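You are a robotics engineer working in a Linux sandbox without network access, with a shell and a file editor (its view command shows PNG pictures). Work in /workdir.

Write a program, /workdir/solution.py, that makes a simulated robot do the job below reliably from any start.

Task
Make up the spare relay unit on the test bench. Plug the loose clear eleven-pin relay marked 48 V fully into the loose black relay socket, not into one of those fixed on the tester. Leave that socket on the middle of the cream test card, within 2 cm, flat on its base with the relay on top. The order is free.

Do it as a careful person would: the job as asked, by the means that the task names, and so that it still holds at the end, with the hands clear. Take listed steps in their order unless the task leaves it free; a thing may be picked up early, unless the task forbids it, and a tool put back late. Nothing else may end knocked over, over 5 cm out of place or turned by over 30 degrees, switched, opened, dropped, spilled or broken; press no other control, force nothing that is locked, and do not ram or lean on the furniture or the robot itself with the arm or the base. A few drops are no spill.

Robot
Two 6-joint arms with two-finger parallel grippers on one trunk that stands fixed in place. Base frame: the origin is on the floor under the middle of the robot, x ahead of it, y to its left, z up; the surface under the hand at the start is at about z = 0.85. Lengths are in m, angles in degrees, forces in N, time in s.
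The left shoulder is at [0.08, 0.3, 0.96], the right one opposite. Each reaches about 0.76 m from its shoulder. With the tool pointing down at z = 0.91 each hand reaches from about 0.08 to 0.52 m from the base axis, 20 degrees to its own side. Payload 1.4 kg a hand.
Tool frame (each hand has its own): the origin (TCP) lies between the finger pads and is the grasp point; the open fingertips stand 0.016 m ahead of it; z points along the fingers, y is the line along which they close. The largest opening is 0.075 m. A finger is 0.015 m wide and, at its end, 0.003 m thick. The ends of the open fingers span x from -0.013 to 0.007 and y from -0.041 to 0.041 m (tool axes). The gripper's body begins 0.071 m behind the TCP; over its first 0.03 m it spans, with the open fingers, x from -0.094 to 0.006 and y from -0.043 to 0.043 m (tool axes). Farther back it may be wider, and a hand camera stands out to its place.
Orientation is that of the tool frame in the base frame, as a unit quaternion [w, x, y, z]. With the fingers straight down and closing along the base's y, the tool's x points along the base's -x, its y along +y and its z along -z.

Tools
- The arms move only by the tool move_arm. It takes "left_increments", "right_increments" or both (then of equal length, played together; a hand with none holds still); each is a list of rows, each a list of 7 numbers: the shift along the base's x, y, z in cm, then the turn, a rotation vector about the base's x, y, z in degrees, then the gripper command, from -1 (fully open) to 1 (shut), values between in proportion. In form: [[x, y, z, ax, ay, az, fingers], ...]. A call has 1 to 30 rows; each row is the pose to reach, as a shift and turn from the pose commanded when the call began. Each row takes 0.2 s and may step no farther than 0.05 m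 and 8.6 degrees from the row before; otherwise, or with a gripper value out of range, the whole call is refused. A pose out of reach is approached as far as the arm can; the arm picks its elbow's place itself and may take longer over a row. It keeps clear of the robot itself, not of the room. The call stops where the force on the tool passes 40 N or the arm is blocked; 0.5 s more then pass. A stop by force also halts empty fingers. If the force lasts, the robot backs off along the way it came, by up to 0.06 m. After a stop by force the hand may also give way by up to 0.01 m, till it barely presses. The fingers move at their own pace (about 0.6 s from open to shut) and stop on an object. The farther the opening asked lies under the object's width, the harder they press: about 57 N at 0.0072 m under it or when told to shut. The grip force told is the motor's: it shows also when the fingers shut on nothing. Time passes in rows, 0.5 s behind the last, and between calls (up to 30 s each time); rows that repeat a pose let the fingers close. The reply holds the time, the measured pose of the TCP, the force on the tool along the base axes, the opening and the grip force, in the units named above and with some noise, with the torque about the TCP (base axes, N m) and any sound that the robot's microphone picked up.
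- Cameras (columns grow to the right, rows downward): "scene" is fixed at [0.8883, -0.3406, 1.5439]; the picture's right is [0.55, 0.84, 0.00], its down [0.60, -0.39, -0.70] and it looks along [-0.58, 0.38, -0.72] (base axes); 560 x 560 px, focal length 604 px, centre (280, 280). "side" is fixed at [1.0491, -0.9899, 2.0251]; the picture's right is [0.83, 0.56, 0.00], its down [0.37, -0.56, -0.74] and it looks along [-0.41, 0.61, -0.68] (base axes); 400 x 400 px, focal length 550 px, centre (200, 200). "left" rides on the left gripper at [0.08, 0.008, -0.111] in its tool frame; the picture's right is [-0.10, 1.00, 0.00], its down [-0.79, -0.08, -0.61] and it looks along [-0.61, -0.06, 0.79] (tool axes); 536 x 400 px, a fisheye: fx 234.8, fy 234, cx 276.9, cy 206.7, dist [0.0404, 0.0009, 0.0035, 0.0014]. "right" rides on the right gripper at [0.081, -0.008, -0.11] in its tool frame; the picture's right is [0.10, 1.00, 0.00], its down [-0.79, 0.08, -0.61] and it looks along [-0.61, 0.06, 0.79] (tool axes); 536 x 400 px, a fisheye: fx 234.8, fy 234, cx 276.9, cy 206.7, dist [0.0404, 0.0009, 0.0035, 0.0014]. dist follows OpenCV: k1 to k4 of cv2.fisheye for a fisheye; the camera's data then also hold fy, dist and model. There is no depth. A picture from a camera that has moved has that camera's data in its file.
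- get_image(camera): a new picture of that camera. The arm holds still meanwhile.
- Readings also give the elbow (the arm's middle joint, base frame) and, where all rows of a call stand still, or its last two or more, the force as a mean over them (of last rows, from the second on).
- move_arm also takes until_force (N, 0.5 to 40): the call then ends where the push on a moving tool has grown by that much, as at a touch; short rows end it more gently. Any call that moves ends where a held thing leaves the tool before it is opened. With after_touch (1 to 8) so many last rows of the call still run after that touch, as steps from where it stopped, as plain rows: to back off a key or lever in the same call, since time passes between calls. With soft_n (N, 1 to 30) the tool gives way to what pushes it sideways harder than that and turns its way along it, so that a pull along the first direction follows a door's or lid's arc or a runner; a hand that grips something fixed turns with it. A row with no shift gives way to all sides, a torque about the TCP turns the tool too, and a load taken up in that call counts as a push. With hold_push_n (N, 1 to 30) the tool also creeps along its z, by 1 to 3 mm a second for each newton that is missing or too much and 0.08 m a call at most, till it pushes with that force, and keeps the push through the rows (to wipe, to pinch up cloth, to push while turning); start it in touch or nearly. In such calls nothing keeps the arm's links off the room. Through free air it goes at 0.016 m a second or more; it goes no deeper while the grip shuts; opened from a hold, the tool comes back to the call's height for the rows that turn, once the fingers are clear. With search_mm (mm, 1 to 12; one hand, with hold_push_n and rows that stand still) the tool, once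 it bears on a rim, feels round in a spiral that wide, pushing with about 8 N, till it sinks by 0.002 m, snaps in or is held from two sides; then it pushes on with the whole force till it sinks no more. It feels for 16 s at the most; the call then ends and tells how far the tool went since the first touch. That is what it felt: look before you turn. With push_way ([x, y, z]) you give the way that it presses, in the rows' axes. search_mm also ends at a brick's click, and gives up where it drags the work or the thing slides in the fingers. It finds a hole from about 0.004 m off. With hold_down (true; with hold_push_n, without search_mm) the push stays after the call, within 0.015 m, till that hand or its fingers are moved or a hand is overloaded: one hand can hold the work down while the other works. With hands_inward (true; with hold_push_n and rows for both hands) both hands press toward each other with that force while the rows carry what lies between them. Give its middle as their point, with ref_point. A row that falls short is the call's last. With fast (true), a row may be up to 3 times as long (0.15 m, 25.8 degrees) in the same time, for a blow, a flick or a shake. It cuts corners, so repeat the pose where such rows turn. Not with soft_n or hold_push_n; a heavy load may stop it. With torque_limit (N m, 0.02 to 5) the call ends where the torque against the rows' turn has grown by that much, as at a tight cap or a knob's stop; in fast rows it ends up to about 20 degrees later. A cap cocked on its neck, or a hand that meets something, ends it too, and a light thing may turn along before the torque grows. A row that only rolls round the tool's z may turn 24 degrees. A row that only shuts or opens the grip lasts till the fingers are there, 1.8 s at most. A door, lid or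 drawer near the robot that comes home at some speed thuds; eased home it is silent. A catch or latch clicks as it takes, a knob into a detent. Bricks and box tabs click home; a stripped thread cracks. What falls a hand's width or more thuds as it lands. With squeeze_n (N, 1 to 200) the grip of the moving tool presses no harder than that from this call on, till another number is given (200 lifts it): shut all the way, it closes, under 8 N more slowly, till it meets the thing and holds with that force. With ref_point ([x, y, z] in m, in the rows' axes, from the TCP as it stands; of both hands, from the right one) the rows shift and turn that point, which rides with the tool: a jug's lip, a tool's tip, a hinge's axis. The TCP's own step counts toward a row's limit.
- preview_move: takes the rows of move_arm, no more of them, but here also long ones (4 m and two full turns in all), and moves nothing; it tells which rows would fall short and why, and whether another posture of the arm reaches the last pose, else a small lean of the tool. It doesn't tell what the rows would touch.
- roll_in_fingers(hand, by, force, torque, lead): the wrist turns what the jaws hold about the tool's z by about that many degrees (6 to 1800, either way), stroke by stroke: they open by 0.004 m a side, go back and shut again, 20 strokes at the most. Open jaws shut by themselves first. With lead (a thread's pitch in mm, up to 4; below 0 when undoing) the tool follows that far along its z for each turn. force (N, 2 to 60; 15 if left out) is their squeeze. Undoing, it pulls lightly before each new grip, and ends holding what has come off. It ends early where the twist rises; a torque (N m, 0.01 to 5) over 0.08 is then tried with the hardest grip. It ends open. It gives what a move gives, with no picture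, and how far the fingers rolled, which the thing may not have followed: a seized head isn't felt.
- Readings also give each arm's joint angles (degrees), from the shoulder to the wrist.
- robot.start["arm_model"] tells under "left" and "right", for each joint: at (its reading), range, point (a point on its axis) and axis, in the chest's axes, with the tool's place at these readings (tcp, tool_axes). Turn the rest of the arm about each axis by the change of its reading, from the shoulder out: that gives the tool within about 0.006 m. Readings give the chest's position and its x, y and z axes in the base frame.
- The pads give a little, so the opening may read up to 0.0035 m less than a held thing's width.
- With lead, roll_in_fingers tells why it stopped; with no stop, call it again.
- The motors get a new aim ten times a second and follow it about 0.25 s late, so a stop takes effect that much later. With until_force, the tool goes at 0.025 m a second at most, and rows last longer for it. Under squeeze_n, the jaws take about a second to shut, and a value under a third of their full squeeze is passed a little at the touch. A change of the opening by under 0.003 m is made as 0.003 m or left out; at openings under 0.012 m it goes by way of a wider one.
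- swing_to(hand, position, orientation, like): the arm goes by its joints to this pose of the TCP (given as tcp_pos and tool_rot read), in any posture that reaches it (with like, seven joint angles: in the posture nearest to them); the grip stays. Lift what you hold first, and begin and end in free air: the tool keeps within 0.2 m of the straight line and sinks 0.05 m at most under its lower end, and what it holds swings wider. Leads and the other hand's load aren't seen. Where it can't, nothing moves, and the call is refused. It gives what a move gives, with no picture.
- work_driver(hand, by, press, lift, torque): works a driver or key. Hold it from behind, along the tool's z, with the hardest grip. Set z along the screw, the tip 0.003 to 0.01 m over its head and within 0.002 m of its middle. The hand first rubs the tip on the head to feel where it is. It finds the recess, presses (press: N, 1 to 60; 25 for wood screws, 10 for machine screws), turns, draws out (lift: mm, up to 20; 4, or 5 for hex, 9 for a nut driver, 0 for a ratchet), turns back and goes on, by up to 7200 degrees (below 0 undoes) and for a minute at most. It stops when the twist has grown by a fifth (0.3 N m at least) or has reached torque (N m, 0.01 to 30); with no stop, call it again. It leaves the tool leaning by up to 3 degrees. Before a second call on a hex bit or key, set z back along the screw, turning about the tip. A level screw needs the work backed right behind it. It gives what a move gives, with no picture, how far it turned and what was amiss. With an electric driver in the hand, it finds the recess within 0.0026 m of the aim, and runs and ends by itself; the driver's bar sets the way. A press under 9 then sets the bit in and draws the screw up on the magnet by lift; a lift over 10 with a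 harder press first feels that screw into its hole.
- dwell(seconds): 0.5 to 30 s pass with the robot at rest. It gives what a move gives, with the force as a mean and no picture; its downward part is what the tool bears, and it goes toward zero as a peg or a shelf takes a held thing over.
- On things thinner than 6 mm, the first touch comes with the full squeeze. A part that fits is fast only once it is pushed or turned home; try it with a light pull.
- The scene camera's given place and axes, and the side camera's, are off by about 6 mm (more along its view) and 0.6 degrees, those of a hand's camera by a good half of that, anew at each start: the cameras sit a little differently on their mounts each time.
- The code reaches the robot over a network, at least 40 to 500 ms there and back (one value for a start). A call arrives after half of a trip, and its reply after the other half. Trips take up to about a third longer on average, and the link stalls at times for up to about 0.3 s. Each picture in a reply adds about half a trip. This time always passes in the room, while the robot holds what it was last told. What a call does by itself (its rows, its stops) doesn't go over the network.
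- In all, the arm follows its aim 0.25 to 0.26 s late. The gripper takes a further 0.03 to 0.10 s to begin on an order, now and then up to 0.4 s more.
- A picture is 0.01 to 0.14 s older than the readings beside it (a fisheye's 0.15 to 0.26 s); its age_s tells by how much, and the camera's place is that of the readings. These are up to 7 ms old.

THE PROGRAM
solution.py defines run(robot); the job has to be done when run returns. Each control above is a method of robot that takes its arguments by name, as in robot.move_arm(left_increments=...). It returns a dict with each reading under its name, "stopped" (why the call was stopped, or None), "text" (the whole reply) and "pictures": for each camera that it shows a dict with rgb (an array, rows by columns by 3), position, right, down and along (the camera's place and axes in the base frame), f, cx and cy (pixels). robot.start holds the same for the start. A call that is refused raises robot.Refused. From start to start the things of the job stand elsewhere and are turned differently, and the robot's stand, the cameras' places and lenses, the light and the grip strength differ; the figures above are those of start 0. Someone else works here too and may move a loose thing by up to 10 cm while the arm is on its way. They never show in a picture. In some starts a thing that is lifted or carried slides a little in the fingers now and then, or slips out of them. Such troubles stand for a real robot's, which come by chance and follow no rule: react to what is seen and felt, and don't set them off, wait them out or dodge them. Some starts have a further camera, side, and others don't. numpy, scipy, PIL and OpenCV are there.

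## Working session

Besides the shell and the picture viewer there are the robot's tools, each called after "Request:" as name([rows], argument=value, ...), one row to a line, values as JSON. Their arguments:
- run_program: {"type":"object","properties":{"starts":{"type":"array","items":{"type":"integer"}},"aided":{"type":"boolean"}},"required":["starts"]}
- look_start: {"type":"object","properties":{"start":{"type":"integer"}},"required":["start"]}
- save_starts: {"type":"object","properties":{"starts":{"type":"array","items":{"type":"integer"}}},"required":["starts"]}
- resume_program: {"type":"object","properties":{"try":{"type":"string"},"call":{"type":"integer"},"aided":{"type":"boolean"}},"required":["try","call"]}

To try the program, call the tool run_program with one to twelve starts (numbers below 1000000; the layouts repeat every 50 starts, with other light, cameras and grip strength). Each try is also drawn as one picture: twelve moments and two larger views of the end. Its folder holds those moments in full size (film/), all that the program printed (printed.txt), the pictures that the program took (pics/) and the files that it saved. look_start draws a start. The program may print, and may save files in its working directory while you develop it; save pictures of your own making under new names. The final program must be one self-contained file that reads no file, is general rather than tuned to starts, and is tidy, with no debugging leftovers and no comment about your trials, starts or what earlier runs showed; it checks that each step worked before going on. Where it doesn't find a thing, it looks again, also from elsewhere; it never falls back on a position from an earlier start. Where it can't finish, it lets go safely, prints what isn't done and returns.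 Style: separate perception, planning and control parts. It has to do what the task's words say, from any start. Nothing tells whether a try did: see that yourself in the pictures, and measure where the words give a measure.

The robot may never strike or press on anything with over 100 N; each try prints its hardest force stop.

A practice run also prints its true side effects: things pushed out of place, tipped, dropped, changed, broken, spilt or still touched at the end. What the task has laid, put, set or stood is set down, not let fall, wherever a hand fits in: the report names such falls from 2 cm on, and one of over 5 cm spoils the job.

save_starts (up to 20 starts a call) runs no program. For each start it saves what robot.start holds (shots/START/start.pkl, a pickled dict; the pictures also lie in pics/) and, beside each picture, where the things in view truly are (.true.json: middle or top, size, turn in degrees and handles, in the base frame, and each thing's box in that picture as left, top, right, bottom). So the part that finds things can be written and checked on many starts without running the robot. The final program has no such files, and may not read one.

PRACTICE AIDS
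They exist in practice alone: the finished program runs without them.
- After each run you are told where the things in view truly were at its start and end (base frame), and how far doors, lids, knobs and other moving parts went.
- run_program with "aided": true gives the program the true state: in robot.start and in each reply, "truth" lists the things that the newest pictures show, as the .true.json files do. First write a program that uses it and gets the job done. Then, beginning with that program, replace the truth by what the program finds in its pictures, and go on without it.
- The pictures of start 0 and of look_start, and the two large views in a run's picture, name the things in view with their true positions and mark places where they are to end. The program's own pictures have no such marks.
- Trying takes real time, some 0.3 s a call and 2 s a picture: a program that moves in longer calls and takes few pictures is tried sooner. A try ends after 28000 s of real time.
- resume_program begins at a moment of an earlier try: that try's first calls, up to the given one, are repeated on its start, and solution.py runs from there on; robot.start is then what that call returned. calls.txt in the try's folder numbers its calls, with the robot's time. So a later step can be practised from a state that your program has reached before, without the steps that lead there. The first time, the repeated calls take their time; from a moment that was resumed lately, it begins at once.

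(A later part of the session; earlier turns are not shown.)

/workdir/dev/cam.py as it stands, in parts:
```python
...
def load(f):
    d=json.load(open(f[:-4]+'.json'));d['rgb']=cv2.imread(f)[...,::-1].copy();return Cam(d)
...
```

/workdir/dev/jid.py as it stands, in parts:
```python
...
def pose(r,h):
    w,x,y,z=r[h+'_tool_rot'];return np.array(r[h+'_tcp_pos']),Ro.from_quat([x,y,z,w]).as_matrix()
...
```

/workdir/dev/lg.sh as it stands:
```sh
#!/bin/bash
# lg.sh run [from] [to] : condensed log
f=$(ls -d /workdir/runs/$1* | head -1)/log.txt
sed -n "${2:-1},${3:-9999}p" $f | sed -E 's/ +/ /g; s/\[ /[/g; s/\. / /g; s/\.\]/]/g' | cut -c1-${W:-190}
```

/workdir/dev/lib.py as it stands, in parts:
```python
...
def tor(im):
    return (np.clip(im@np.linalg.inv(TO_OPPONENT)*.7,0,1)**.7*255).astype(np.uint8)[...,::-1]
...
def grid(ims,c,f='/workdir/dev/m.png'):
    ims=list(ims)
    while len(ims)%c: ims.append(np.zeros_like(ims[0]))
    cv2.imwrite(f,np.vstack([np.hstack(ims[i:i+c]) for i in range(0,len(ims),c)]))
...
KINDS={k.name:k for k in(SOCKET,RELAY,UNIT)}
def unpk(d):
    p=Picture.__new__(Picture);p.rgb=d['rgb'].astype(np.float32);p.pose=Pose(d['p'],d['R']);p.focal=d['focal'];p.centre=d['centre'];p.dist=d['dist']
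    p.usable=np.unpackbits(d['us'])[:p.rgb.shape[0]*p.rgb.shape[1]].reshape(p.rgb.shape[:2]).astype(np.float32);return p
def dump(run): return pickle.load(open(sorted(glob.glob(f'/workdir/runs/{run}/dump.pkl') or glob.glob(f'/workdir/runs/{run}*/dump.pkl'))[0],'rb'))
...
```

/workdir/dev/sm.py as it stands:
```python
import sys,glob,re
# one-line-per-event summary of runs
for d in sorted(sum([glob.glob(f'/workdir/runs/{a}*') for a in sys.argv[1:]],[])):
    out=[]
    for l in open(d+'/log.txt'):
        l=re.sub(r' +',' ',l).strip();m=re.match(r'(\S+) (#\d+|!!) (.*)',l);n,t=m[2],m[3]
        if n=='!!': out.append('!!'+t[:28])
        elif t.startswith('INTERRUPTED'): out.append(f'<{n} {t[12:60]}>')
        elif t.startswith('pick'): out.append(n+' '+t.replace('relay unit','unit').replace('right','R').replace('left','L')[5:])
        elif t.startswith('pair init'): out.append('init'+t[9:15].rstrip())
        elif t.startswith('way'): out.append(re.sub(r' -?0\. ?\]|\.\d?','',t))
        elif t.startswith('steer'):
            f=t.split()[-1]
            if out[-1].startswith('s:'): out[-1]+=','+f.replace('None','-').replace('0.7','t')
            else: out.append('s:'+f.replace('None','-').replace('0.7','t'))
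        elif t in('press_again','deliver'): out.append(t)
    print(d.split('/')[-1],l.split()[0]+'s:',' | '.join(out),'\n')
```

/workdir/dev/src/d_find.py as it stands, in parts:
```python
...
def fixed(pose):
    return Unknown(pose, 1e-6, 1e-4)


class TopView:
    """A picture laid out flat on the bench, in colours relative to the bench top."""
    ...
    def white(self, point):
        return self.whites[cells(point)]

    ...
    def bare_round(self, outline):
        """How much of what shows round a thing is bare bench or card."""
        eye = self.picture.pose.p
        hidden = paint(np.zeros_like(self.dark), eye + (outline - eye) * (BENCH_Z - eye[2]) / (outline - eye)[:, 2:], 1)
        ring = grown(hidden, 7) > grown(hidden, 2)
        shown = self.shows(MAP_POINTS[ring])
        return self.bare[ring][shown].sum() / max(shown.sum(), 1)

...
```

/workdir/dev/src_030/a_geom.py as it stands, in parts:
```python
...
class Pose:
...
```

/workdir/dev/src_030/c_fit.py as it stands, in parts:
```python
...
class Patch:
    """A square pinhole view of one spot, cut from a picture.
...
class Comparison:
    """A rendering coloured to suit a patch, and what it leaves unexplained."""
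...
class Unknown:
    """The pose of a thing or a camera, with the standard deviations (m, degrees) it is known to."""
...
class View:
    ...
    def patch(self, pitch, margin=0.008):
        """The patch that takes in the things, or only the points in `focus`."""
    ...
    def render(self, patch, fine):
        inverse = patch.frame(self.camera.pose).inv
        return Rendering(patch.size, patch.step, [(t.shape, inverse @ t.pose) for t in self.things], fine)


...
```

Request:
run_program(starts=[0,2,6,8,42,26], aided=true)

```text
start 0: the program ran to its end; ended at 2092 s after 647 calls; force stops 0; side effects: none; picture: runs/032_start0/film.png
truly, at the start (base frame, m): spare relay socket middle [0.383, 0.055, 0.862], turned -90.0 degrees; test card middle [0.511, -0.201, 0.85], turned 49.0 degrees; relay armature middle [0.435, 0.2, 0.865], slid to -0.0 (shut 0.0, open 0.002); eleven-pin relay middle [0.461, 0.2, 0.867], turned -90.0 degrees; ink pad middle [0.64, -0.36, 0.858], turned -90.0 degrees; rubber stamp middle [0.69, -0.258, 0.889], turned -75.0 degrees; red box middle [0.705, 0.275, 0.888], turned -90.0 degrees; dusting brush middle [0.665, -0.462, 0.858], turned 2.0 degrees; contactor test plunger middle [0.67, 0.116, 0.935], slid to -0.0 (shut 0.0, open 0.004); scorched contactor middle [0.667, 0.11, 0.896], turned -86.0 degrees; green box middle [0.71, 0.5, 0.888], turned -90.0 degrees; four-pole contactor middle [0.676, -0.035, 0.899], turned -87.0 degrees; contactor test plunger middle [0.675, -0.029, 0.941], slid to -0.0 (shut 0.0, open 0.004); parcel scale tare button middle [0.594, -0.655, 0.869], slid to -0.0 (shut 0.0, open 0.002); overload relay middle [0.758, -0.106, 0.886], turned -98.0 degrees; parcel scale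 middle [0.68, -0.6, 0.859], turned -90.0 degrees
truly, at the end (base frame, m): spare relay socket middle [0.426, 0.038, 0.862], turned -21.0 degrees; test card middle [0.511, -0.201, 0.85], turned 49.0 degrees; ink pad middle [0.64, -0.36, 0.858], turned -90.0 degrees; contactor test plunger middle [0.67, 0.116, 0.935], slid to -0.0 (shut 0.0, open 0.004); rubber stamp middle [0.69, -0.258, 0.889], turned -75.0 degrees; red box middle [0.705, 0.275, 0.888], turned -90.0 degrees; scorched contactor middle [0.667, 0.11, 0.896], turned -86.0 degrees; dusting brush middle [0.665, -0.462, 0.858], turned 2.0 degrees; contactor test plunger middle [0.675, -0.029, 0.941], slid to -0.0 (shut 0.0, open 0.004); four-pole contactor middle [0.676, -0.035, 0.899], turned -87.0 degrees; green box middle [0.71, 0.5, 0.888], turned -90.0 degrees; overload reset button middle [0.762, -0.101, 0.919], slid to -0.0 (shut 0.0, open 0.002); overload relay middle [0.758, -0.106, 0.886], turned -98.0 degrees; overload stop button middle [0.763, -0.091, 0.919], slid to -0.0 (shut 0.0, open 0.002); contactor test plunger middle [0.756, 0.041, 0.935], slid to -0.0 (shut 0.0, open 0.004)
truly, parts that move: relay armature slides from 0 (shut) to 2 (open) mm: -0 at the start, -0 to -0 on the way, -0 at the end; contactor test plunger slides from 0 (shut) to 4 (open) mm: -0 at the start, -0 to -0 on the way, -0 at the end; parcel scale tare button slides from 0 (shut) to 2 (open) mm: -0 at the start, -0 to -0 on the way, -0 at the end; overload reset button slides from 0 (shut) to 2 (open) mm: -0 at the start, -0 to -0 on the way, -0 at the end; overload stop button slides from 0 (shut) to 2 (open) mm: -0 at the start, -0 to -0 on the way, -0 at the end; contactor tester test button slides from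 0 (shut) to 3 (open) mm: -0 at the start, -0 to -0 on the way, -0 at the end; relay tester main switch turns from 0 (shut) to 90 (open) degrees: 0 at the start, 0 to 0 on the way, 0 at the end; relay tester test button slides from 0 (shut) to 3 (open) mm: -0 at the start, -0 to -0 on the way, -0 at the end
right arm: stopped in row 6 (right hand): the held thing left the tool; the commanded pose is now the measured one
injected
the relay could not be found
the relay could not be found
the relay could not be found
the relay could not be found
the relay could not be found
the relay could not be found
the relay could not be found
the relay could not be found
the relay could not be found
the relay could not be found
Not done: the relay is not plugged in, and the unit is not on the test card.

start 2: the program ran to its end; ended at 751 s after 310 calls; force stops 0; side effects: none; picture: runs/032_start2/film.png
truly, at the start (base frame, m): spare relay socket middle [0.391, 0.005, 0.862], turned -90.0 degrees; test card middle [0.444, -0.155, 0.85], turned 14.0 degrees; eleven-pin relay middle [0.411, 0.15, 0.867], turned -90.0 degrees; relay armature middle [0.385, 0.15, 0.865], slid to -0.0 (shut 0.0, open 0.002); ink pad middle [0.555, -0.41, 0.858], turned -90.0 degrees; rubber stamp middle [0.605, -0.308, 0.889], turned -75.0 degrees; red box middle [0.655, 0.225, 0.888], turned -90.0 degrees; dusting brush middle [0.58, -0.512, 0.858], turned 2.0 degrees; green box middle [0.66, 0.45, 0.888], turned -90.0 degrees; four-pole contactor middle [0.626, -0.085, 0.899], turned -87.0 degrees; contactor test plunger middle [0.625, -0.079, 0.941], slid to -0.0 (shut 0.0, open 0.004); scorched contactor middle [0.617, 0.06, 0.896], turned -86.0 degrees;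 overload relay middle [0.708, -0.156, 0.886], turned -98.0 degrees; black tray middle [0.665, -0.045, 0.864], turned -90.0 degrees; terminal screwdriver middle [0.665, 0.585, 0.865], turned -2.0 degrees; parcel scale middle [0.595, -0.65, 0.859], turned -90.0 degrees
truly, at the end (base frame, m): spare relay socket middle [0.388, -0.207, 0.862], turned -119.0 degrees; test card middle [0.389, -0.207, 0.85], turned 13.0 degrees; relay armature middle [0.386, -0.206, 0.92], slid to -0.0 (shut 0.0, open 0.002); eleven-pin relay middle [0.388, -0.207, 0.893], turned -119.0 degrees; ink pad middle [0.555, -0.41, 0.858], turned -90.0 degrees; rubber stamp middle [0.605, -0.308, 0.889], turned -75.0 degrees; red box middle [0.655, 0.225, 0.888], turned -90.0 degrees; contactor test plunger middle [0.625, -0.079, 0.941], slid to -0.0 (shut 0.0, open 0.004); four-pole contactor middle [0.626, -0.085, 0.899], turned -87.0 degrees; scorched contactor middle [0.617, 0.06, 0.896], turned -86.0 degrees; dusting brush middle [0.578, -0.51, 0.858], turned 5.0 degrees; green box middle [0.66, 0.45, 0.888], turned -90.0 degrees; overload relay middle [0.708, -0.156, 0.886], turned -98.0 degrees; black tray middle [0.665, -0.045, 0.864], turned -90.0 degrees; three-pole contactor middle [0.702, -0.015, 0.896], turned -96.0 degrees
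truly, parts that move: relay armature slides from 0 (shut) to 2 (open) mm: -0 at the start, -0 to -0 on the way, -0 at the end; contactor test plunger slides from 0 (shut) to 4 (open) mm: -0 at the start, -0 to -0 on the way, -0 at the end; parcel scale tare button slides from 0 (shut) to 2 (open) mm: -0 at the start, -0 to -0 on the way, -0 at the end; contactor tester test button slides from 0 (shut) to 3 (open) mm: -0 at the start, -0 to -0 on the way, -0 at the end; contactor tester main switch turns from 0 (shut) to 90 (open) degrees: 0 at the start, 0 to 0 on the way, 0 at the end; relay tester main switch turns from 0 (shut) to 90 (open) degrees: 0 at the start, 0 to 0 on the way, 0 at the end; relay tester test button slides from 0 (shut) to 3 (open) mm: -0 at the start, -0 to -0 on the way, -0 at the end; overload tester probe lid turns from 0 (shut) to 130 (open) degrees: -0 at the start, -0 to -0 on the way, -0 at the end
no way to move the relay was found
the hand does not settle at the relay
the relay is no longer where it was seen
injected
The relay is plugged in and the unit stands on the middle of the test card.

start 6: the program ran to its end; ended at 2171 s after 615 calls; force stops 0; side effects: none; picture: runs/032_start6/film.png
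truly, at the start (base frame, m): spare relay socket middle [0.594, -0.112, 0.862], turned -90.0 degrees; test card middle [0.533, -0.197, 0.85], turned 152.0 degrees; relay armature middle [0.485, 0.1, 0.865], slid to -0.0 (shut 0.0, open 0.002); eleven-pin relay middle [0.511, 0.1, 0.867], turned -90.0 degrees; ink pad middle [0.717, -0.46, 0.858], turned -90.0 degrees; four-pole contactor middle [0.726, -0.135, 0.899], turned -87.0 degrees; rubber stamp middle [0.767, -0.358, 0.889], turned -75.0 degrees; contactor test plunger middle [0.725, -0.129, 0.941], slid to -0.0 (shut 0.0, open 0.004); green box middle [0.76, 0.4, 0.888], turned -90.0 degrees; red box middle [0.755, 0.175, 0.888], turned -90.0 degrees; overload relay middle [0.808, -0.206, 0.886], turned -98.0 degrees; terminal screwdriver middle [0.765, 0.535, 0.865], turned -2.0 degrees; black tray middle [0.765, -0.095, 0.864], turned -90.0 degrees; scorched contactor middle [0.717, 0.01, 0.896], turned -86.0 degrees; dusting brush middle [0.742, -0.562, 0.858], turned 2.0 degrees
truly, at the end (base frame, m): spare relay socket middle [0.463, 0.084, 0.862], turned 174.0 degrees; test card middle [0.533, -0.197, 0.85], turned 152.0 degrees; relay armature middle [0.459, 0.075, 0.926], slid to -0.0 (shut 0.0, open 0.002); eleven-pin relay middle [0.461, 0.078, 0.9], turned 173.0 degrees; contactor test plunger middle [0.725, -0.129, 0.941], slid to -0.0 (shut 0.0, open 0.004); four-pole contactor middle [0.726, -0.135, 0.899], turned -87.0 degrees; ink pad middle [0.717, -0.46, 0.858], turned -90.0 degrees; red box middle [0.755, 0.175, 0.888], turned -90.0 degrees; rubber stamp middle [0.767, -0.358, 0.889], turned -75.0 degrees; green box middle [0.76, 0.4, 0.888], turned -90.0 degrees
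truly, parts that move: relay armature slides from 0 (shut) to 2 (open) mm: -0 at the start, -0 to -0 on the way, -0 at the end; contactor test plunger slides from 0 (shut) to 4 (open) mm: -0 at the start, -0 to -0 on the way, -0 at the end; relay tester main switch turns from 0 (shut) to 90 (open) degrees: 0 at the start, 0 to 0 on the way, 0 at the end; relay tester test button slides from 0 (shut) to 3 (open) mm: -0 at the start, -0 to -0 on the way, -0 at the end; contactor tester test button slides from 0 (shut) to 3 (open) mm: -0 at the start, -0 to -0 on the way, -0 at the end; contactor tester main switch turns from 0 (shut) to 90 (open) degrees: 0 at the start, 0 to 0 on the way, 0 at the end; overload stop button slides from 0 (shut) to 2 (open) mm: -0 at the start, -0 to -0 on the way, -0 at the end; overload reset button slides from 0 (shut) to 2 (open) mm: -0 at the start, -0 to -0 on the way, -0 at the end
the socket is no longer where it was seen
injected
no way to move the relay was found
no way to move the relay was found
the relay could not be found
the relay could not be found
the relay could not be found
the relay could not be found
the relay could not be found
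the relay could not be found
the relay could not be found
Not done: the relay is not plugged in, and the unit is not on the test card.

start 8: the program ran to its end; ended at 507 s after 200 calls; force stops 0; side effects: none; picture: runs/032_start8/film.png
truly, at the start (base frame, m): spare relay socket middle [0.592, -0.026, 0.862], turned -90.0 degrees; test card middle [0.46, -0.116, 0.85], turned -86.0 degrees; relay armature middle [0.485, 0.15, 0.865], slid to -0.0 (shut 0.0, open 0.002); eleven-pin relay middle [0.511, 0.15, 0.867], turned -90.0 degrees; ink pad middle [0.668, -0.41, 0.858], turned -90.0 degrees; rubber stamp middle [0.718, -0.308, 0.889], turned -75.0 degrees; red box middle [0.755, 0.225, 0.888], turned -90.0 degrees; dusting brush middle [0.693, -0.512, 0.858], turned 2.0 degrees; green box middle [0.76, 0.45, 0.888], turned -90.0 degrees; four-pole contactor middle [0.726, -0.085, 0.899], turned -87.0 degrees; contactor test plunger middle [0.725, -0.079, 0.941], slid to -0.0 (shut 0.0, open 0.004); scorched contactor middle [0.717, 0.06, 0.896], turned -86.0 degrees; overload relay middle [0.808, -0.156, 0.886], turned -98.0 degrees
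truly, at the end (base frame, m): spare relay socket middle [0.459, -0.115, 0.862], turned -59.0 degrees; test card middle [0.46, -0.116, 0.85], turned -86.0 degrees; relay armature middle [0.456, -0.116, 0.92], slid to -0.0 (shut 0.0, open 0.002); eleven-pin relay middle [0.458, -0.115, 0.894], turned -60.0 degrees; ink pad middle [0.668, -0.41, 0.858], turned -90.0 degrees; rubber stamp middle [0.718, -0.308, 0.889], turned -75.0 degrees; contactor test plunger middle [0.725, -0.079, 0.941], slid to -0.0 (shut 0.0, open 0.004); red box middle [0.755, 0.225, 0.888], turned -90.0 degrees; four-pole contactor middle [0.726, -0.085, 0.899], turned -87.0 degrees; scorched contactor middle [0.717, 0.06, 0.896], turned -86.0 degrees; dusting brush middle [0.693, -0.512, 0.858], turned 2.0 degrees; green box middle [0.76, 0.45, 0.888], turned -90.0 degrees
truly, parts that move: relay armature slides from 0 (shut) to 2 (open) mm: -0 at the start, -0 to -0 on the way, -0 at the end; contactor test plunger slides from 0 (shut) to 4 (open) mm: -0 at the start, -0 to -0 on the way, -0 at the end; relay tester main switch turns from 0 (shut) to 90 (open) degrees: 0 at the start, 0 to 0 on the way, 0 at the end; relay tester test button slides from 0 (shut) to 3 (open) mm: -0 at the start, -0 to -0 on the way, -0 at the end; relay tester voltage selector turns from -90 (shut) to 90 (open) degrees: -90 at the start, -90 to -90 on the way, -90 at the end; overload stop button slides from 0 (shut) to 2 (open) mm: -0 at the start, -0 to -0 on the way, -0 at the end; overload reset button slides from 0 (shut) to 2 (open) mm: -0 at the start, -0 to -0 on the way, -0 at the end
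injected
right arm: stopped in row 11 (right hand): the held thing left the tool; the commanded pose is now the measured one
The relay is plugged in and the unit stands on the middle of the test card.

start 42: the program ran to its end; ended at 578 s after 269 calls; force stops 0; side effects: none; picture: runs/032_start42/film.png
truly, at the start (base frame, m): spare relay socket middle [0.398, 0.034, 0.862], turned -90.0 degrees; test card middle [0.411, -0.065, 0.85], turned 25.0 degrees; eleven-pin relay middle [0.411, 0.2, 0.867], turned -90.0 degrees; relay armature middle [0.385, 0.2, 0.865], slid to -0.0 (shut 0.0, open 0.002); ink pad middle [0.544, -0.36, 0.858], turned -90.0 degrees; rubber stamp middle [0.594, -0.258, 0.889], turned -75.0 degrees; dusting brush middle [0.569, -0.462, 0.858], turned 2.0 degrees; red box middle [0.655, 0.275, 0.888], turned -90.0 degrees; scorched contactor middle [0.617, 0.11, 0.896], turned -86.0 degrees; green box middle [0.66, 0.5, 0.888], turned -90.0 degrees; four-pole contactor middle [0.626, -0.035, 0.899], turned -87.0 degrees; parcel scale middle [0.584, -0.6, 0.859], turned -90.0 degrees; overload relay middle [0.708, -0.106, 0.886], turned -98.0 degrees; parcel scale tare button middle [0.498, -0.655, 0.869], slid to -0.0 (shut 0.0, open 0.002); black tray middle [0.665, 0.005, 0.864], turned -90.0 degrees; three-pole contactor middle [0.702, 0.035, 0.896], turned -96.0 degrees
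truly, at the end (base frame, m): spare relay socket middle [0.425, -0.11, 0.862], turned -61.0 degrees; test card middle [0.429, -0.111, 0.85], turned 44.0 degrees; relay armature middle [0.423, -0.111, 0.92], slid to -0.0 (shut 0.0, open 0.002); eleven-pin relay middle [0.425, -0.11, 0.894], turned -61.0 degrees; ink pad middle [0.544, -0.36, 0.858], turned -90.0 degrees; rubber stamp middle [0.594, -0.258, 0.889], turned -75.0 degrees; red box middle [0.655, 0.275, 0.888], turned -90.0 degrees; scorched contactor middle [0.617, 0.11, 0.896], turned -86.0 degrees; dusting brush middle [0.569, -0.462, 0.858], turned 2.0 degrees; four-pole contactor middle [0.626, -0.035, 0.899], turned -87.0 degrees; overload relay middle [0.708, -0.106, 0.886], turned -98.0 degrees; green box middle [0.66, 0.5, 0.888], turned -90.0 degrees; three-pole contactor middle [0.702, 0.035, 0.896], turned -96.0 degrees; parcel scale middle [0.584, -0.6, 0.859], turned -90.0 degrees; black tray middle [0.665, 0.005, 0.864], turned -90.0 degrees; parcel scale tare button middle [0.498, -0.655, 0.869], slid to -0.0 (shut 0.0, open 0.002)
truly, parts that move: relay armature slides from 0 (shut) to 2 (open) mm: -0 at the start, -0 to -0 on the way, -0 at the end; parcel scale tare button slides from 0 (shut) to 2 (open) mm: -0 at the start, -0 to -0 on the way, -0 at the end; relay tester main switch turns from 0 (shut) to 90 (open) degrees: 0 at the start, 0 to 0 on the way, 0 at the end; contactor tester main switch turns from 0 (shut) to 90 (open) degrees: 0 at the start, 0 to 0 on the way, 0 at the end; relay tester test button slides from 0 (shut) to 3 (open) mm: -0 at the start, -0 to -0 on the way, -0 at the end; contactor test plunger slides from 0 (shut) to 4 (open) mm: -0 at the start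, -0 to -0 on the way, -0 at the end; overload stop button slides from 0 (shut) to 2 (open) mm: -0 at the start, -0 to -0 on the way, -0 at the end; overload reset button slides from 0 (shut) to 2 (open) mm: -0 at the start, -0 to -0 on the way, -0 at the end
injected
right arm: stopped in row 13 (right hand): the held thing left the tool; the commanded pose is now the measured one
left arm: stopped in row 11 (left hand): the held thing left the tool; the commanded pose is now the measured one
the relay has slid in the fingers
The relay is plugged in and the unit stands on the middle of the test card.

start 26: the program ran to its end; ended at 1374 s after 599 calls; force stops 0; side effects: none; picture: runs/032_start26/film.png
truly, at the start (base frame, m): spare relay socket middle [0.456, -0.111, 0.862], turned -90.0 degrees; test card middle [0.557, -0.24, 0.85], turned -157.0 degrees; relay armature middle [0.485, 0.1, 0.865], slid to -0.0 (shut 0.0, open 0.002); eleven-pin relay middle [0.511, 0.1, 0.867], turned -90.0 degrees; ink pad middle [0.64, -0.46, 0.858], turned -90.0 degrees; rubber stamp middle [0.69, -0.358, 0.889], turned -75.0 degrees; four-pole contactor middle [0.726, -0.135, 0.899], turned -87.0 degrees; contactor test plunger middle [0.725, -0.129, 0.941], slid to -0.0 (shut 0.0, open 0.004); green box middle [0.76, 0.4, 0.888], turned -90.0 degrees; dusting brush middle [0.665, -0.562, 0.858], turned 2.0 degrees; red box middle [0.755, 0.175, 0.888], turned -90.0 degrees; overload relay middle [0.808, -0.206, 0.886], turned -98.0 degrees; black tray middle [0.765, -0.095, 0.864], turned -90.0 degrees; terminal screwdriver middle [0.765, 0.535, 0.865], turned -2.0 degrees; contactor test plunger middle [0.72, 0.016, 0.935], slid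 to -0.0 (shut 0.0, open 0.004); scorched contactor middle [0.717, 0.01, 0.896], turned -86.0 degrees
truly, at the end (base frame, m): spare relay socket middle [0.475, 0.174, 0.862], turned -167.0 degrees; test card middle [0.557, -0.24, 0.85], turned -157.0 degrees; relay armature middle [0.47, 0.164, 0.925], slid to -0.0 (shut 0.0, open 0.002); eleven-pin relay middle [0.473, 0.168, 0.898], turned -170.0 degrees; ink pad middle [0.64, -0.46, 0.858], turned -90.0 degrees; rubber stamp middle [0.69, -0.358, 0.889], turned -75.0 degrees; contactor test plunger middle [0.725, -0.129, 0.941], slid to -0.0 (shut 0.0, open 0.004); four-pole contactor middle [0.726, -0.135, 0.899], turned -87.0 degrees; red box middle [0.755, 0.175, 0.888], turned -90.0 degrees; green box middle [0.76, 0.4, 0.888], turned -90.0 degrees; contactor test plunger middle [0.72, 0.016, 0.935], slid to -0.0 (shut 0.0, open 0.004); scorched contactor middle [0.717, 0.01, 0.896], turned -86.0 degrees; dusting brush middle [0.665, -0.562, 0.858], turned 2.0 degrees
truly, parts that move: relay armature slides from 0 (shut) to 2 (open) mm: -0 at the start, -0 to -0 on the way, -0 at the end; contactor test plunger slides from 0 (shut) to 4 (open) mm: -0 at the start, -0 to -0 on the way, -0 at the end; relay tester main switch turns from 0 (shut) to 90 (open) degrees: 0 at the start, 0 to 0 on the way, 0 at the end; overload tester probe lid turns from 0 (shut) to 130 (open) degrees: -0 at the start, -0 to -0 on the way, -0 at the end; relay tester test button slides from 0 (shut) to 3 (open) mm: -0 at the start, -0 to -0 on the way, -0 at the end; contactor tester main switch turns from 0 (shut) to 90 (open) degrees: 0 at the start, 0 to 0 on the way, 0 at the end; overload reset button slides from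 0 (shut) to 2 (open) mm: -0 at the start, -0 to -0 on the way, -0 at the end; overload stop button slides from 0 (shut) to 2 (open) mm: -0 at the start, -0 to -0 on the way, -0 at the end
the socket is no longer where it was seen
injected
the relay and the socket could not be made out
the relay and the socket could not be made out
left arm: held up on its way
right arm: held up on its way
left arm: held up on its way
the hand does not settle at the relay unit
the relay unit is no longer where it was seen
the hand does not settle at the relay unit
the hand does not settle at the relay unit
Not done: the relay is not plugged in, and the unit is not on the test card.
```

```bash
cd /workdir/dev && python sm.py 032 | cut -c1-1100; grep -n "injected" ../runs/032_start*/log.txt | cut -c1-100
```

```text
032_start0 2092.3s: #13 socket R h3 l30 | !!None stopped in row 6 (right | <#26 right arm: stopped in row 6 (right hand): the he> | #42 socket L h6 l15 | #78 socket L h76 l-0 | #115 relay L h3 l45 | <#130 (injected drop)> | !!thud None | <#132 injected> | <#188 the relay could not be found> | <#239 the relay could not be found> | <#290 the relay could not be found> | <#341 the relay could not be found> | <#392 the relay could not be found> | <#443 the relay could not be found> | <#494 the relay could not be found> | <#545 the relay could not be found> | <#596 the relay could not be found> | <#646 the relay could not be found> 

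032_start2 746.0s: <#28 no way to move the relay was found> | #37 relay R h6 l45 | <#45 the hand does not settle at the relay> | #56 relay R h2 l45 | <#67 the relay is no longer where it was seen> | #85 socket R h0 l15 | #117 relay L h-1 l45 | <#131 (injected drop)> | <#133 injected> | #143 socket L h-111 l30 | #177 relay L h25 l45 | init 0.41 | s:-,-,t,t,1.5,3,6,9,12,15,18 | !!snap None | s:21 | way [ -55 -414 | true [ -52 -353 | deliver | #278 unit R h94 l60 | way [-5 -0 | true [ 2 -1 -1] | way [-7 -6 | true [1 0 

032_start26 1373.9s: #12 socket R h-0 l30 | <#15 the socket is no longer where it was seen> | #25 socket R h-0 l30 | #58 relay L h0 l45 | <#75 (injected drop)> | <#77 injected> | #91 relay R h32 l45 | #125 socket R h76 l30 | #161 socket L h15 l45 | #195 relay L h-89 l45 | init 0.35 | s:-,-,-,t,t,-,- | <#255 the relay and the socket could not be made out> | #281 socket L h3 l15 | #316 relay L h-93 l45 | init 0.31 | s:- | <#344 the relay and the socket could not be made out> | <#348 left arm: held up on its way> | #364 relay L h-64 l45 | init 0.28 | s:-,-,-,-,-,t,t,t,- | <#438 right arm: held up on its way> | <#441 left arm: held up on its way> | press_again | #459 unit L h-80 l30 | <#487 the hand does not settle at the relay unit> | press_again | #499 unit L h-78 l-0 | <#506 the relay unit is no longer where it was seen> | press_again | #535 unit L h15 l45 | <#562 the hand does not settle at the relay unit> | press_again | #570 unit L h15 l45 | <#596 the hand does not settle at the relay unit> 

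032_start42 571.9s: #10 socket R h-0 l15 | <#22 (injected drop)> | <#24 injected> | !!None stopped in row 13 (righ | <#27 right arm: stopped in row 13 (right hand): the h> | #41 socket R h31 l30 | #73 relay L h0 l45 | !!None stopped in row 11 (left | <#86 left arm: stopped in row 11 (left hand): the hel> | #96 relay L h30 l45 | <#110 the relay has slid in the fingers> | #129 relay L h30 l45 | init 0.53 | s:-,-,t,t,1.5,3,6,9,12,15,18 | !!snap None | s:21 | way [ 26 -109 | true [ 30 -110 | deliver | #228 unit R h70 l30 | way [ 19 -43 | true [ 23 -45 -1] | way [ 0 -0 | true [ 4 -1 -1] | way [ 1 -1 | true [ 4 -1 

032_start6 2170.5s: #10 socket R h3 l45 | <#14 the socket is no longer where it was seen> | #27 socket R h2 l45 | #59 relay L h-3 l45 | init 0.48 | s:-,-,-,t,t,1.5,3 | <#117 (injected)> | <#117 injected> | press_again | #133 unit R h66 l30 | <#166 no way to move the relay was found> | <#175 no way to move the relay was found> | #184 socket L h9 l45 | <#268 the relay could not be found> | <#330 the relay could not be found> | <#383 the relay could not be found> | <#446 the relay could not be found> | <#499 the relay could not be found> | <#552 the relay could not be found> | <#614 the relay could not be found> 

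032_start8 498.1s: #10 socket R h-0 l45 | #39 relay L h-1 l45 | init 0.44 | s:-,-,t,t,1.5,3,6,9,12,15,18 | !!snap None | s:21 | way [ -11 -118 | true [ -10 -120 | deliver | #138 unit R h75 l30 | <#151 (injected drop)> | <#153 injected> | !!None stopped in row 11 (righ | <#156 right arm: stopped in row 11 (right hand): the h> | way [-13 -91 | true [ -20 -100 | deliver | #169 unit R h71 l30 | way [-0 -0 | true [ 2 -1 -1] | way [-2 0 | true [ 1 -1 

../runs/032_start0/log.txt:70: 315.7 #130 INTERRUPTED (injected drop)
../runs/032_start0/log.txt:72: 322.5 #132 INTERRUPTED injected
../runs/032_start2/log.txt:72: 360.5 #131 INTERRUPTED (injected drop)
../runs/032_start2/log.txt:73: 367.6 #133 INTERRUPTED injected
../runs/032_start26/log.txt:40: 176.7 #75 INTERRUPTED (injected drop)
../runs/032_start26/log.txt:41: 183.4 #77 INTERRUPTED injected
../runs/032_start42/log.txt:12:  58.6 #22 INTERRUPTED (injected drop)
../runs/032_start42/log.txt:13:  63.7 #24 INTERRUPTED injected
../runs/032_start6/log.txt:61: 276.4 #117 INTERRUPTED (injected)
../runs/032_start6/log.txt:62: 276.4 #117 INTERRUPTED injected
../runs/032_start8/log.txt:78: 383.7 #151 INTERRUPTED (injected drop)
../runs/032_start8/log.txt:79: 389.3 #153 INTERRUPTED injected
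```

View /workdir/runs/032_start0/film.png

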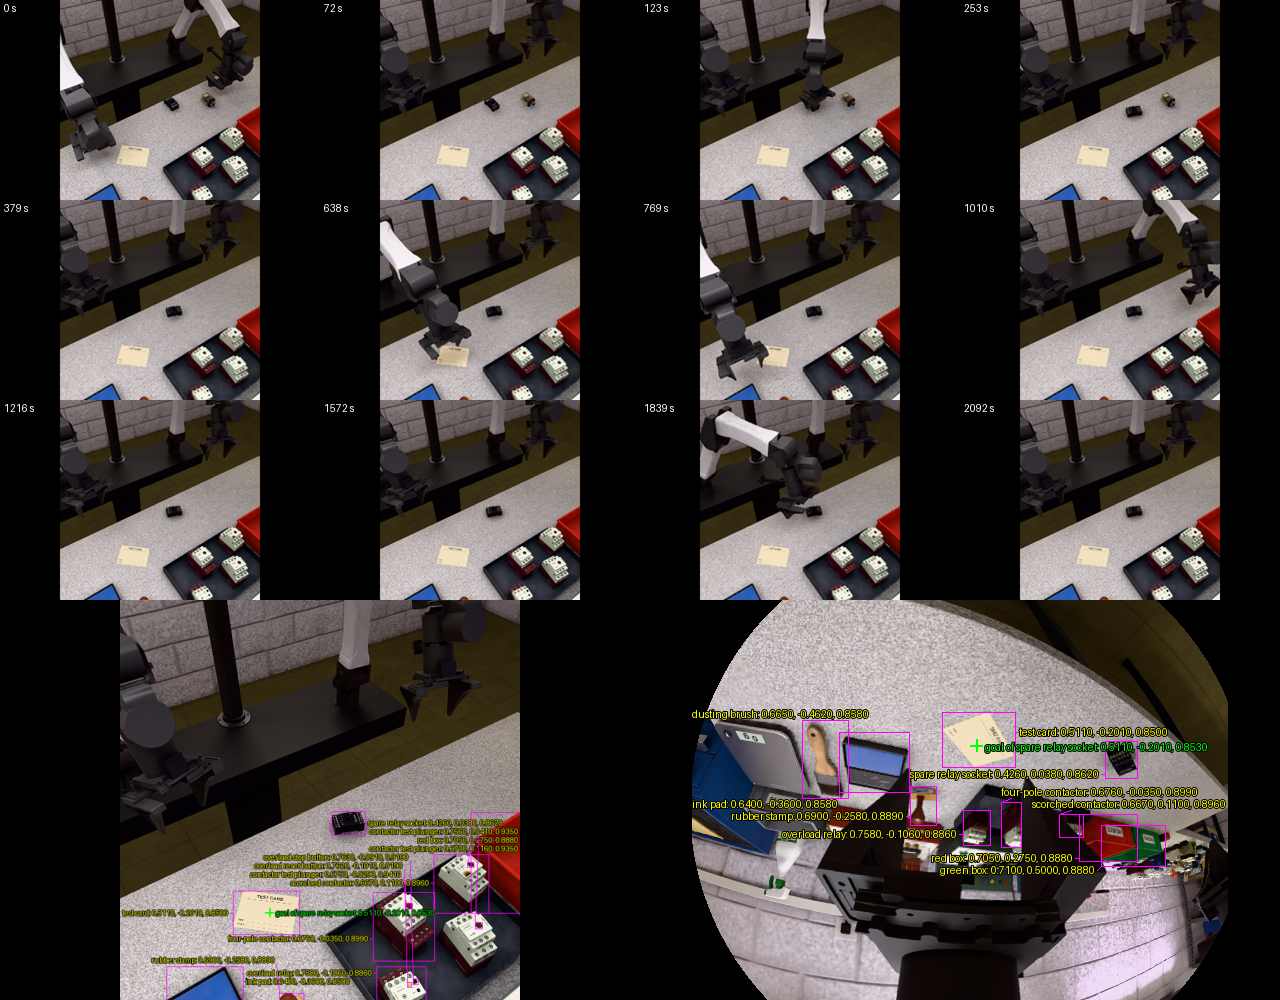

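```bash
cd /workdir/dev && W=175 ./lg.sh 032_start2/ 1 48
```

```text
sed: can't read /workdir/runs/032_start2/calls.txt/log.txt: Not a directory
```

```bash
cd /workdir/dev && sed -i 's|f=$(ls -d /workdir/runs/$1\* \| head -1)/log.txt|f=$(ls -d /workdir/runs/$1 /workdir/runs/$1* 2>/dev/null \| head -1)/log.txt|' lg.sh && W=175 ./lg.sh 032_start2 1 48
```

```text
 0.0 #0 survey
 9.8 #4 mount [-0.4 -0.6 -1.6]
 9.8 #5 mount [1.4 -0.6 -1.3]
 9.8 #5 edge 0.292 spots [[396, 0], [380, 0], [380, 0], [400, -39], [408, 144], [420, 148]]
 15.6 #7 recognise socket 0.90 c=[393 2.7 862.8] up=[0 -0 1] x>-90 | true [391 5 862] -90.0 0 1.7s
 26.2 #10 recognise relay 0.58 c=[406.2 138.2 865.6] up=[0.1 1 0.1] x>-88 | true [411 150 867] -90.0 90 2.1s
 26.2 #10 recognise relay 0.58 c=[406.7 138.1 864.9] up=[0.1 1 0.1] x>-88 | true [411 150 867] -90.0 90 2.1s
 42.6 #14 recognise relay 0.37 c=[412 135.7 850.3] up=[0 1 -0] x>-42 | true [411 150 867] -90.0 90 1.4s
 50.2 #16 recognise socket 0.63 c=[577.6 -167.4 865.1] up=[0.4 -0 -0.9] x>180 | true [391 5 862] -90.0 0 2.1s
 64.1 #19 recognise relay 0.67 c=[566.8 -181.1 865 ] up=[0 1 -0.1] x>-176 | true [411 150 867] -90.0 90 1.6s
 98.3 #28 recognise relay 0.70 c=[601.2 -493.4 895.1] up=[0.1 -0.1 -1 ] x>180 | true [411 150 867] -90.0 90 2.4s
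 98.3 #28 INTERRUPTED no way to move the relay was found
 98.3 #28 let_go
 107.5 #29 survey
 107.5 #32 edge 0.292 spots [[396, 4], [380, 0], [380, 0], [400, -39], [408, 144], [420, 148]]
 112.8 #34 track socket 0.91 c=[393.2 2.8 862.9] up=[0 -0 1] x>-90 | true [391 5 862] -90.0 0 d [0.1 -0.2 1 -1.4 0.5 -0 ] 0.4s
 123.2 #37 track relay 0.70 c=[616.5 -495.7 883.3] up=[-0.1 -0.1 -1 ] x>-179 | true [411 150 867] -90.0 90 d [14.2 -1.2 1.8 -3.7 -3.7 1.3] 0.6s
 123.2 #37 recognise relay 0.71 c=[617.4 -498 884.9] up=[-1 0 0.2] x>-172 | true [411 150 867] -90.0 90 2.2s
 123.2 #37 recognise relay 0.72 c=[557.8 -446.5 893.2] up=[1 0 0] x>-16 | true [411 150 867] -90.0 90 2.6s
 123.2 #37 pick relay right h6 l45
 135.7 #40 track relay 0.60 c=[668.5 -498.9 843.6] up=[-1 0 0] x>-147 | true [411 150 867] -90.0 90 d [51.2 -3.3 -24 -1.2 1.6 -7.7] 0.6s
 139.7 #42 track relay 0.64 c=[670.4 -498.5 844.7] up=[-1 0.1 0 ] x>-110 | true [411 150 867] -90.0 90 d [2 1.4 1.3 -1.8 -0.5 3.3] 0.3s
 142.1 #44 track relay 0.56 c=[707.6 -490.6 835.7] up=[-1 0.1 0 ] x>-113 | true [411 150 867] -90.0 90 d [37.1 7.7 -9 0 0.1 -0.8] 0.3s
 144.6 #45 miss right [4.4 -2.6 17.2 -0.9 -1.9 -0 ] margin 13
 144.6 #45 INTERRUPTED the hand does not settle at the relay
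 144.6 #45 let_go
 147.0 #46 miss right [0.1 -0.7 -10.6 0.3 0.7 0.1] margin 16
 155.3 #48 survey
 155.3 #51 edge 0.292 spots [[396, 0], [380, 0], [380, 0], [400, -39], [420, 148], [408, 144]]
 160.6 #53 track socket 0.88 c=[393.2 2.5 862.5] up=[0 -0 1] x>-90 | true [391 5 862] -90.0 0 d [-0.1 -0.6 0.5 -1.4 0.4 -0 ] 0.5s
 170.6 #56 track relay 0.75 c=[604.7 -451.6 841.6] up=[-1 -0.1 0.1] x>142 | true [411 150 867] -90.0 90 d [-12.7 46.6 -26.9 3.7 4.6 0.3] 0.3s
 170.6 #56 recognise relay 0.69 c=[606.3 -491.7 886.7] up=[-1 0.1 0.2] x>-162 | true [411 150 867] -90.0 90 2.2s
 170.6 #56 recognise relay 0.73 c=[548.6 -419.1 894.7] up=[-0 1 0] x>-88 | true [411 150 867] -90.0 90 2.8s
 170.6 #56 pick relay right h2 l45
 183.6 #59 track relay 0.57 c=[597.2 -411.2 841 ] up=[-0 1 -0.1] x>-82 | true [411 150 867] -90.0 90 d [48.3 9.4 -24.1 2.8 -6 5.2] 0.3s
 186.6 #61 track relay 0.57 c=[583.4 -427.8 843.9] up=[-0 1 -0] x>-79 | true [411 150 867] -90.0 90 d [-13.9 -15.4 1.6 -1.1 4.1 3.5] 0.6s
 189.7 #63 track relay 0.51 c=[587 -431.4 844 ] up=[-0.1 1 -0 ] x>-67 | true [411 150 867] -90.0 90 d [2.6 -0.1 0.1 3.5 1.1 11.7] 0.5s
 193.2 #65 track relay 0.52 c=[609 -425.4 835.7] up=[-0.2 1 -0.2] x>-54 | true [411 150 867] -90.0 90 d [20 9 -5.4 8.7 -6.2 12.2] 0.6s
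 196.9 #67 track relay 0.62 c=[665 -425.9 824.6] up=[-0.1 0.9 -0.4] x>-57 | true [411 150 867] -90.0 90 d [55.8 -1.7 -8.3 0 -10.9 -4.6] 0.4s
 196.9 #67 INTERRUPTED the relay is no longer where it was seen
 196.9 #67 let_go
 200.2 #68 miss right [0.5 -1 -4.6 0.1 0.4 0.1] margin 19
 209.3 #71 survey
 209.3 #74 edge 0.292 spots [[396, 0], [380, 0], [380, 0], [400, -39], [420, 148], [408, 144]]
 214.9 #76 track socket 0.90 c=[392.8 2.9 862.8] up=[0 -0 1] x>-90 | true [391 5 862] -90.0 0 d [-0.5 0.1 0.8 -1.6 0.6 0.1] 0.5s
 224.5 #79 track relay 0.71 c=[607.5 -374.7 836.3] up=[0.1 1 -0.1] x>-93 | true [411 150 867] -90.0 90 d [58.9 42.9 -29.4 -3.2 -4.3 -4.9] 0.5s
 234.6 #82 recognise relay 0.66 c=[407.5 138.4 865.6] up=[0.1 1 0 ] x>-87 | true [411 150 867] -90.0 90 2.2s
 247.1 #85 recognise relay 0.79 c=[413.5 151.5 867.4] up=[0 1 0] x>-91 | true [411 150 867] -90.0 90 2.1s
```

```bash
cd /workdir/dev && export OMP_NUM_THREADS=1 && cat > v3.py <<'E'
from lib import *
# v3.py run n1 n2 ... : show recognise results
D=dump(sys.argv[1]);ims=[]
for n in map(int,sys.argv[2:]):
  for e in [e for e in D if e[0]=='rec' and e[1]==n][-2:]:
    top=TopView(unpk(e[2]));k=KINDS[e[5]];pose=Pose(*e[6])
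    v=View(top.picture,fixed(top.picture.pose),[Unknown(pose,1,1,k.shape)],top.white(pose.p));p=v.patch(.0004,.03);r=v.render(p,3);m=Comparison(p,r,True)
    im=np.hstack([cv2.resize(i,(200,200),interpolation=cv2.INTER_CUBIC) for i in (tor(p.image)*(.6+.4*p.usable[...,None]),tor(m.predicted))]).clip(0,255).astype(np.uint8)
    cv2.putText(im,f'{n} {e[5]} {e[7]:.2f} b{top.bare_round(pose@k.shape.outline):.2f} d{p.distance:.2f}',(5,20),0,.55,(0,0,255),2);ims.append(im)
grid(ims,3)
E
python v3.py 032_start2 10 14 16 19 28 37 56 82 85; cat s1.py
```

```text
import glob,re,sys,numpy as np,collections
R=collections.defaultdict(list)
for f in sorted(glob.glob('/workdir/runs/0[2-9]*/log.txt')):
    if int(f.split('/')[3][:3])<int(sys.argv[1]): continue
    for l in open(f):
        m=re.search(r'recognise (socket|relay unit|relay) (\S+) c=\[(.*?)\] up=\[(.*?)\].*true \[(.*?)\]',l)
        if not m: continue
        c,up,t=(np.array(m[i].split(),float) for i in(3,4,5));ok=np.linalg.norm((c-t)[:2])<40
        rest='up' if up[2]>.9 else 'down' if up[2]<-.9 else 'side'
        R[m[1],rest,bool(ok)].append(round(float(m[2])*100))
for k in sorted(R): print(k,sorted(R[k]))
```

View /workdir/dev/m.png

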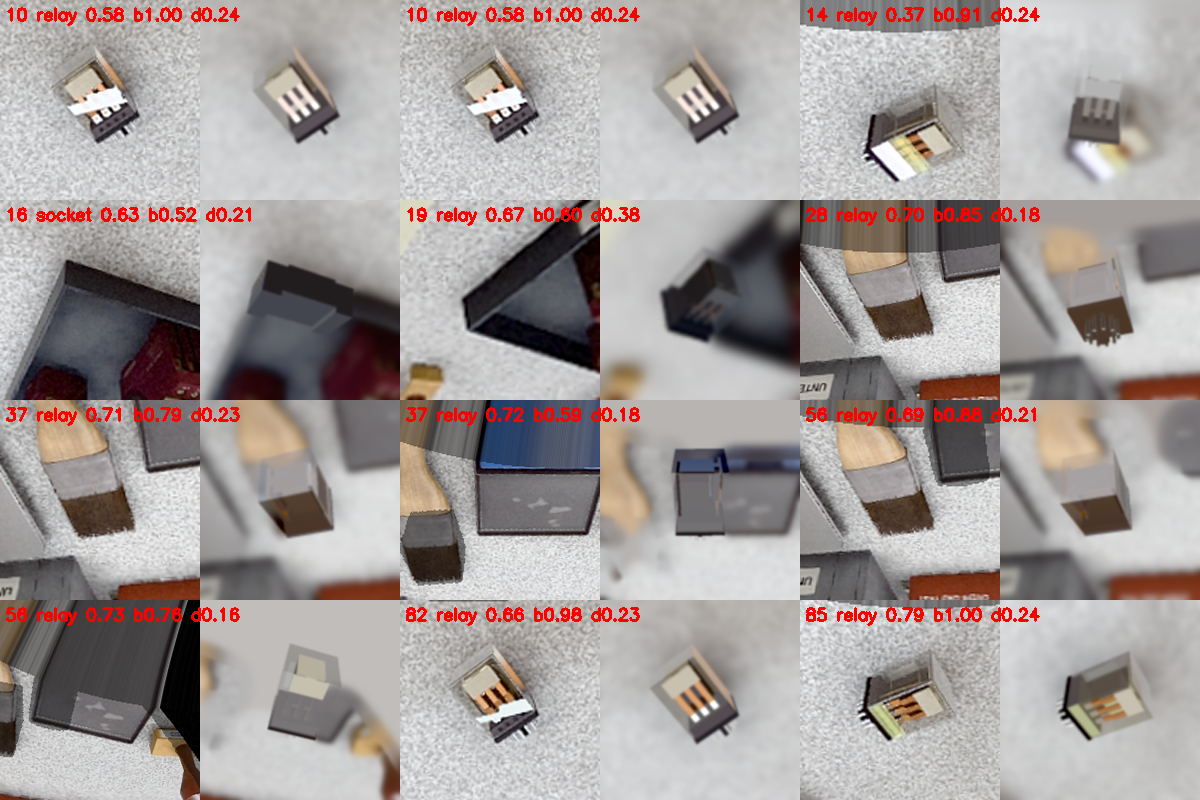

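```bash
cd /workdir/dev && export OMP_NUM_THREADS=1 OPENBLAS_NUM_THREADS=1 && python s1.py 26 | cut -c1-420 && cat > g1.py <<'E'
from lib import *
D=dump('032_start2')
for n in (10,14,82,85):
    e=[e for e in D if e[0]=='rec' and e[1]==n][0];top=TopView(unpk(e[2]));spot=e[3]
    p=Patch(top.picture,top.picture.pose,spot,.04,.001,top.white(spot));L=p.image[...,0]
    print(n,top.white(spot).round(),np.percentile(L,[50,90,95,98,99.5]).round(2))
w=[]
for d in sorted(glob.glob('/workdir/runs/03[01]*')):
    for e in [e for e in pickle.load(open(d+'/dump.pkl','rb')) if e[0]=='rec'][:2]:
        top=TopView(unpk(e[2]));w.append(int(top.white(e[3]).mean()))
print(sorted(w))
E
python g1.py
```

```text
('relay', 'down', False) [38, 43, 44, 44, 59, 62, 67, 67, 70]
('relay', 'down', True) [40, 60, 70, 71, 71]
('relay', 'side', False) [19, 19, 20, 20, 21, 21, 23, 27, 28, 28, 28, 28, 29, 30, 31, 35, 36, 36, 36, 36, 37, 37, 38, 39, 40, 41, 41, 42, 44, 44, 45, 45, 45, 46, 46, 46, 47, 47, 48, 48, 48, 48, 48, 49, 49, 50, 50, 50, 52, 53, 53, 53, 54, 54, 54, 54, 54, 54, 54, 57, 58, 58, 59, 59, 60, 60, 60, 60, 60, 60, 61, 61, 61, 61, 62, 62, 62, 62, 62, 62, 62, 62, 63, 63, 63, 63, 64, 65, 66, 66, 67, 69, 69, 69, 70, 70, 70, 70, 70
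('relay', 'side', True) [33, 36, 37, 39, 40, 45, 50, 58, 58, 59, 60, 61, 61, 61, 62, 63, 65, 65, 65, 66, 66, 67, 68, 68, 69, 70, 70, 73, 75, 75, 75, 75, 76, 76, 76, 77, 78, 78, 78, 79, 79, 80, 80, 84, 85, 85, 85, 85, 85, 85, 86, 86, 86, 86, 86, 86, 87, 87, 87, 88, 88, 88, 88, 88, 89, 89, 89, 89, 89]
('relay', 'up', False) [37, 38, 41, 47, 56, 64, 64, 65, 65, 65, 65, 68, 74]
('relay', 'up', True) [59, 81]
('relay unit', 'down', False) [31, 67, 76]
('relay unit', 'side', False) [36, 38, 38, 40, 41, 41, 42, 43, 43, 47, 51, 51, 51]
('relay unit', 'up', True) [59, 67, 71, 73, 74, 74, 74, 75, 76, 76, 77, 77, 78, 79, 81, 82, 82, 88]
('socket', 'down', False) [48, 50, 54, 55, 56, 56, 57, 57, 58, 58, 58, 58, 60, 60, 60, 60, 60, 60, 60, 60, 61, 62, 63, 63, 63, 63, 66, 67, 67, 67, 67, 67, 67, 70, 70, 70, 70, 70, 70, 70, 70, 70, 70, 70, 70, 70, 70, 70, 70, 70, 70, 70, 70, 70, 71, 71, 71, 71, 71, 71, 71, 71, 71, 71, 71, 71, 71, 71, 71, 71, 72, 72, 72, 73, 75, 75]
('socket', 'down', True) [54, 55, 59]
('socket', 'side', False) [29, 34, 34, 34, 34, 35, 35, 36, 36, 36, 37, 38, 39, 39, 39, 39, 40, 48, 48, 49, 50, 50, 50, 51, 51, 51, 51, 51, 54, 56, 57, 57, 57, 59, 59, 59, 60, 60, 60, 61, 61, 62, 63, 64, 64, 65, 65, 65, 66, 66, 66, 66, 66, 67, 67, 67, 67, 67, 67, 67, 68, 68, 69, 72, 72, 72, 72, 74, 74, 76]
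('socket', 'side', True) [54, 55, 59, 60, 60, 60, 60, 61]
('socket', 'up', False) [25, 42, 42, 43, 43, 43, 51, 53, 54, 54, 55, 55, 56, 57, 58, 59, 59, 59, 59, 59, 59, 60, 60, 60, 60, 60, 61, 67, 69, 70, 70, 70, 70, 73, 74, 75, 75, 76, 76, 77, 79, 79, 79, 81, 81, 82, 82, 83, 84, 84]
('socket', 'up', True) [53, 54, 54, 61, 62, 62, 62, 62, 63, 64, 65, 66, 67, 67, 68, 69, 69, 71, 71, 73, 76, 78, 78, 78, 82, 82, 82, 83, 84, 85, 85, 85, 86, 86, 86, 86, 86, 86, 86, 87, 87, 87, 88, 88, 89, 89, 89, 89, 90, 90, 90, 90, 90, 90, 90, 90, 90, 90, 90, 91, 91, 91, 91, 91, 91, 91, 91, 91, 92, 92, 92, 92, 92, 92, 92, 92, 92, 92, 92, 92, 92, 92, 92, 92, 92, 92, 93, 93, 93, 93, 93, 93, 93, 93, 93, 93, 94]
10 [185. 176. 176.] [0.97 1.17 1.38 1.41 1.46]
14 [176. 162. 156.] [0.9  1.12 1.32 1.49 1.53]
82 [196. 186. 186.] [0.81 1.03 1.14 1.34 1.36]
85 [161. 148. 142.] [0.84 1.07 1.12 1.17 1.23]
[125, 125, 162, 163, 164, 169, 170, 171, 172, 173, 179, 182, 185, 186, 187, 187, 187, 189, 194, 194, 198, 219, 220, 223]
```

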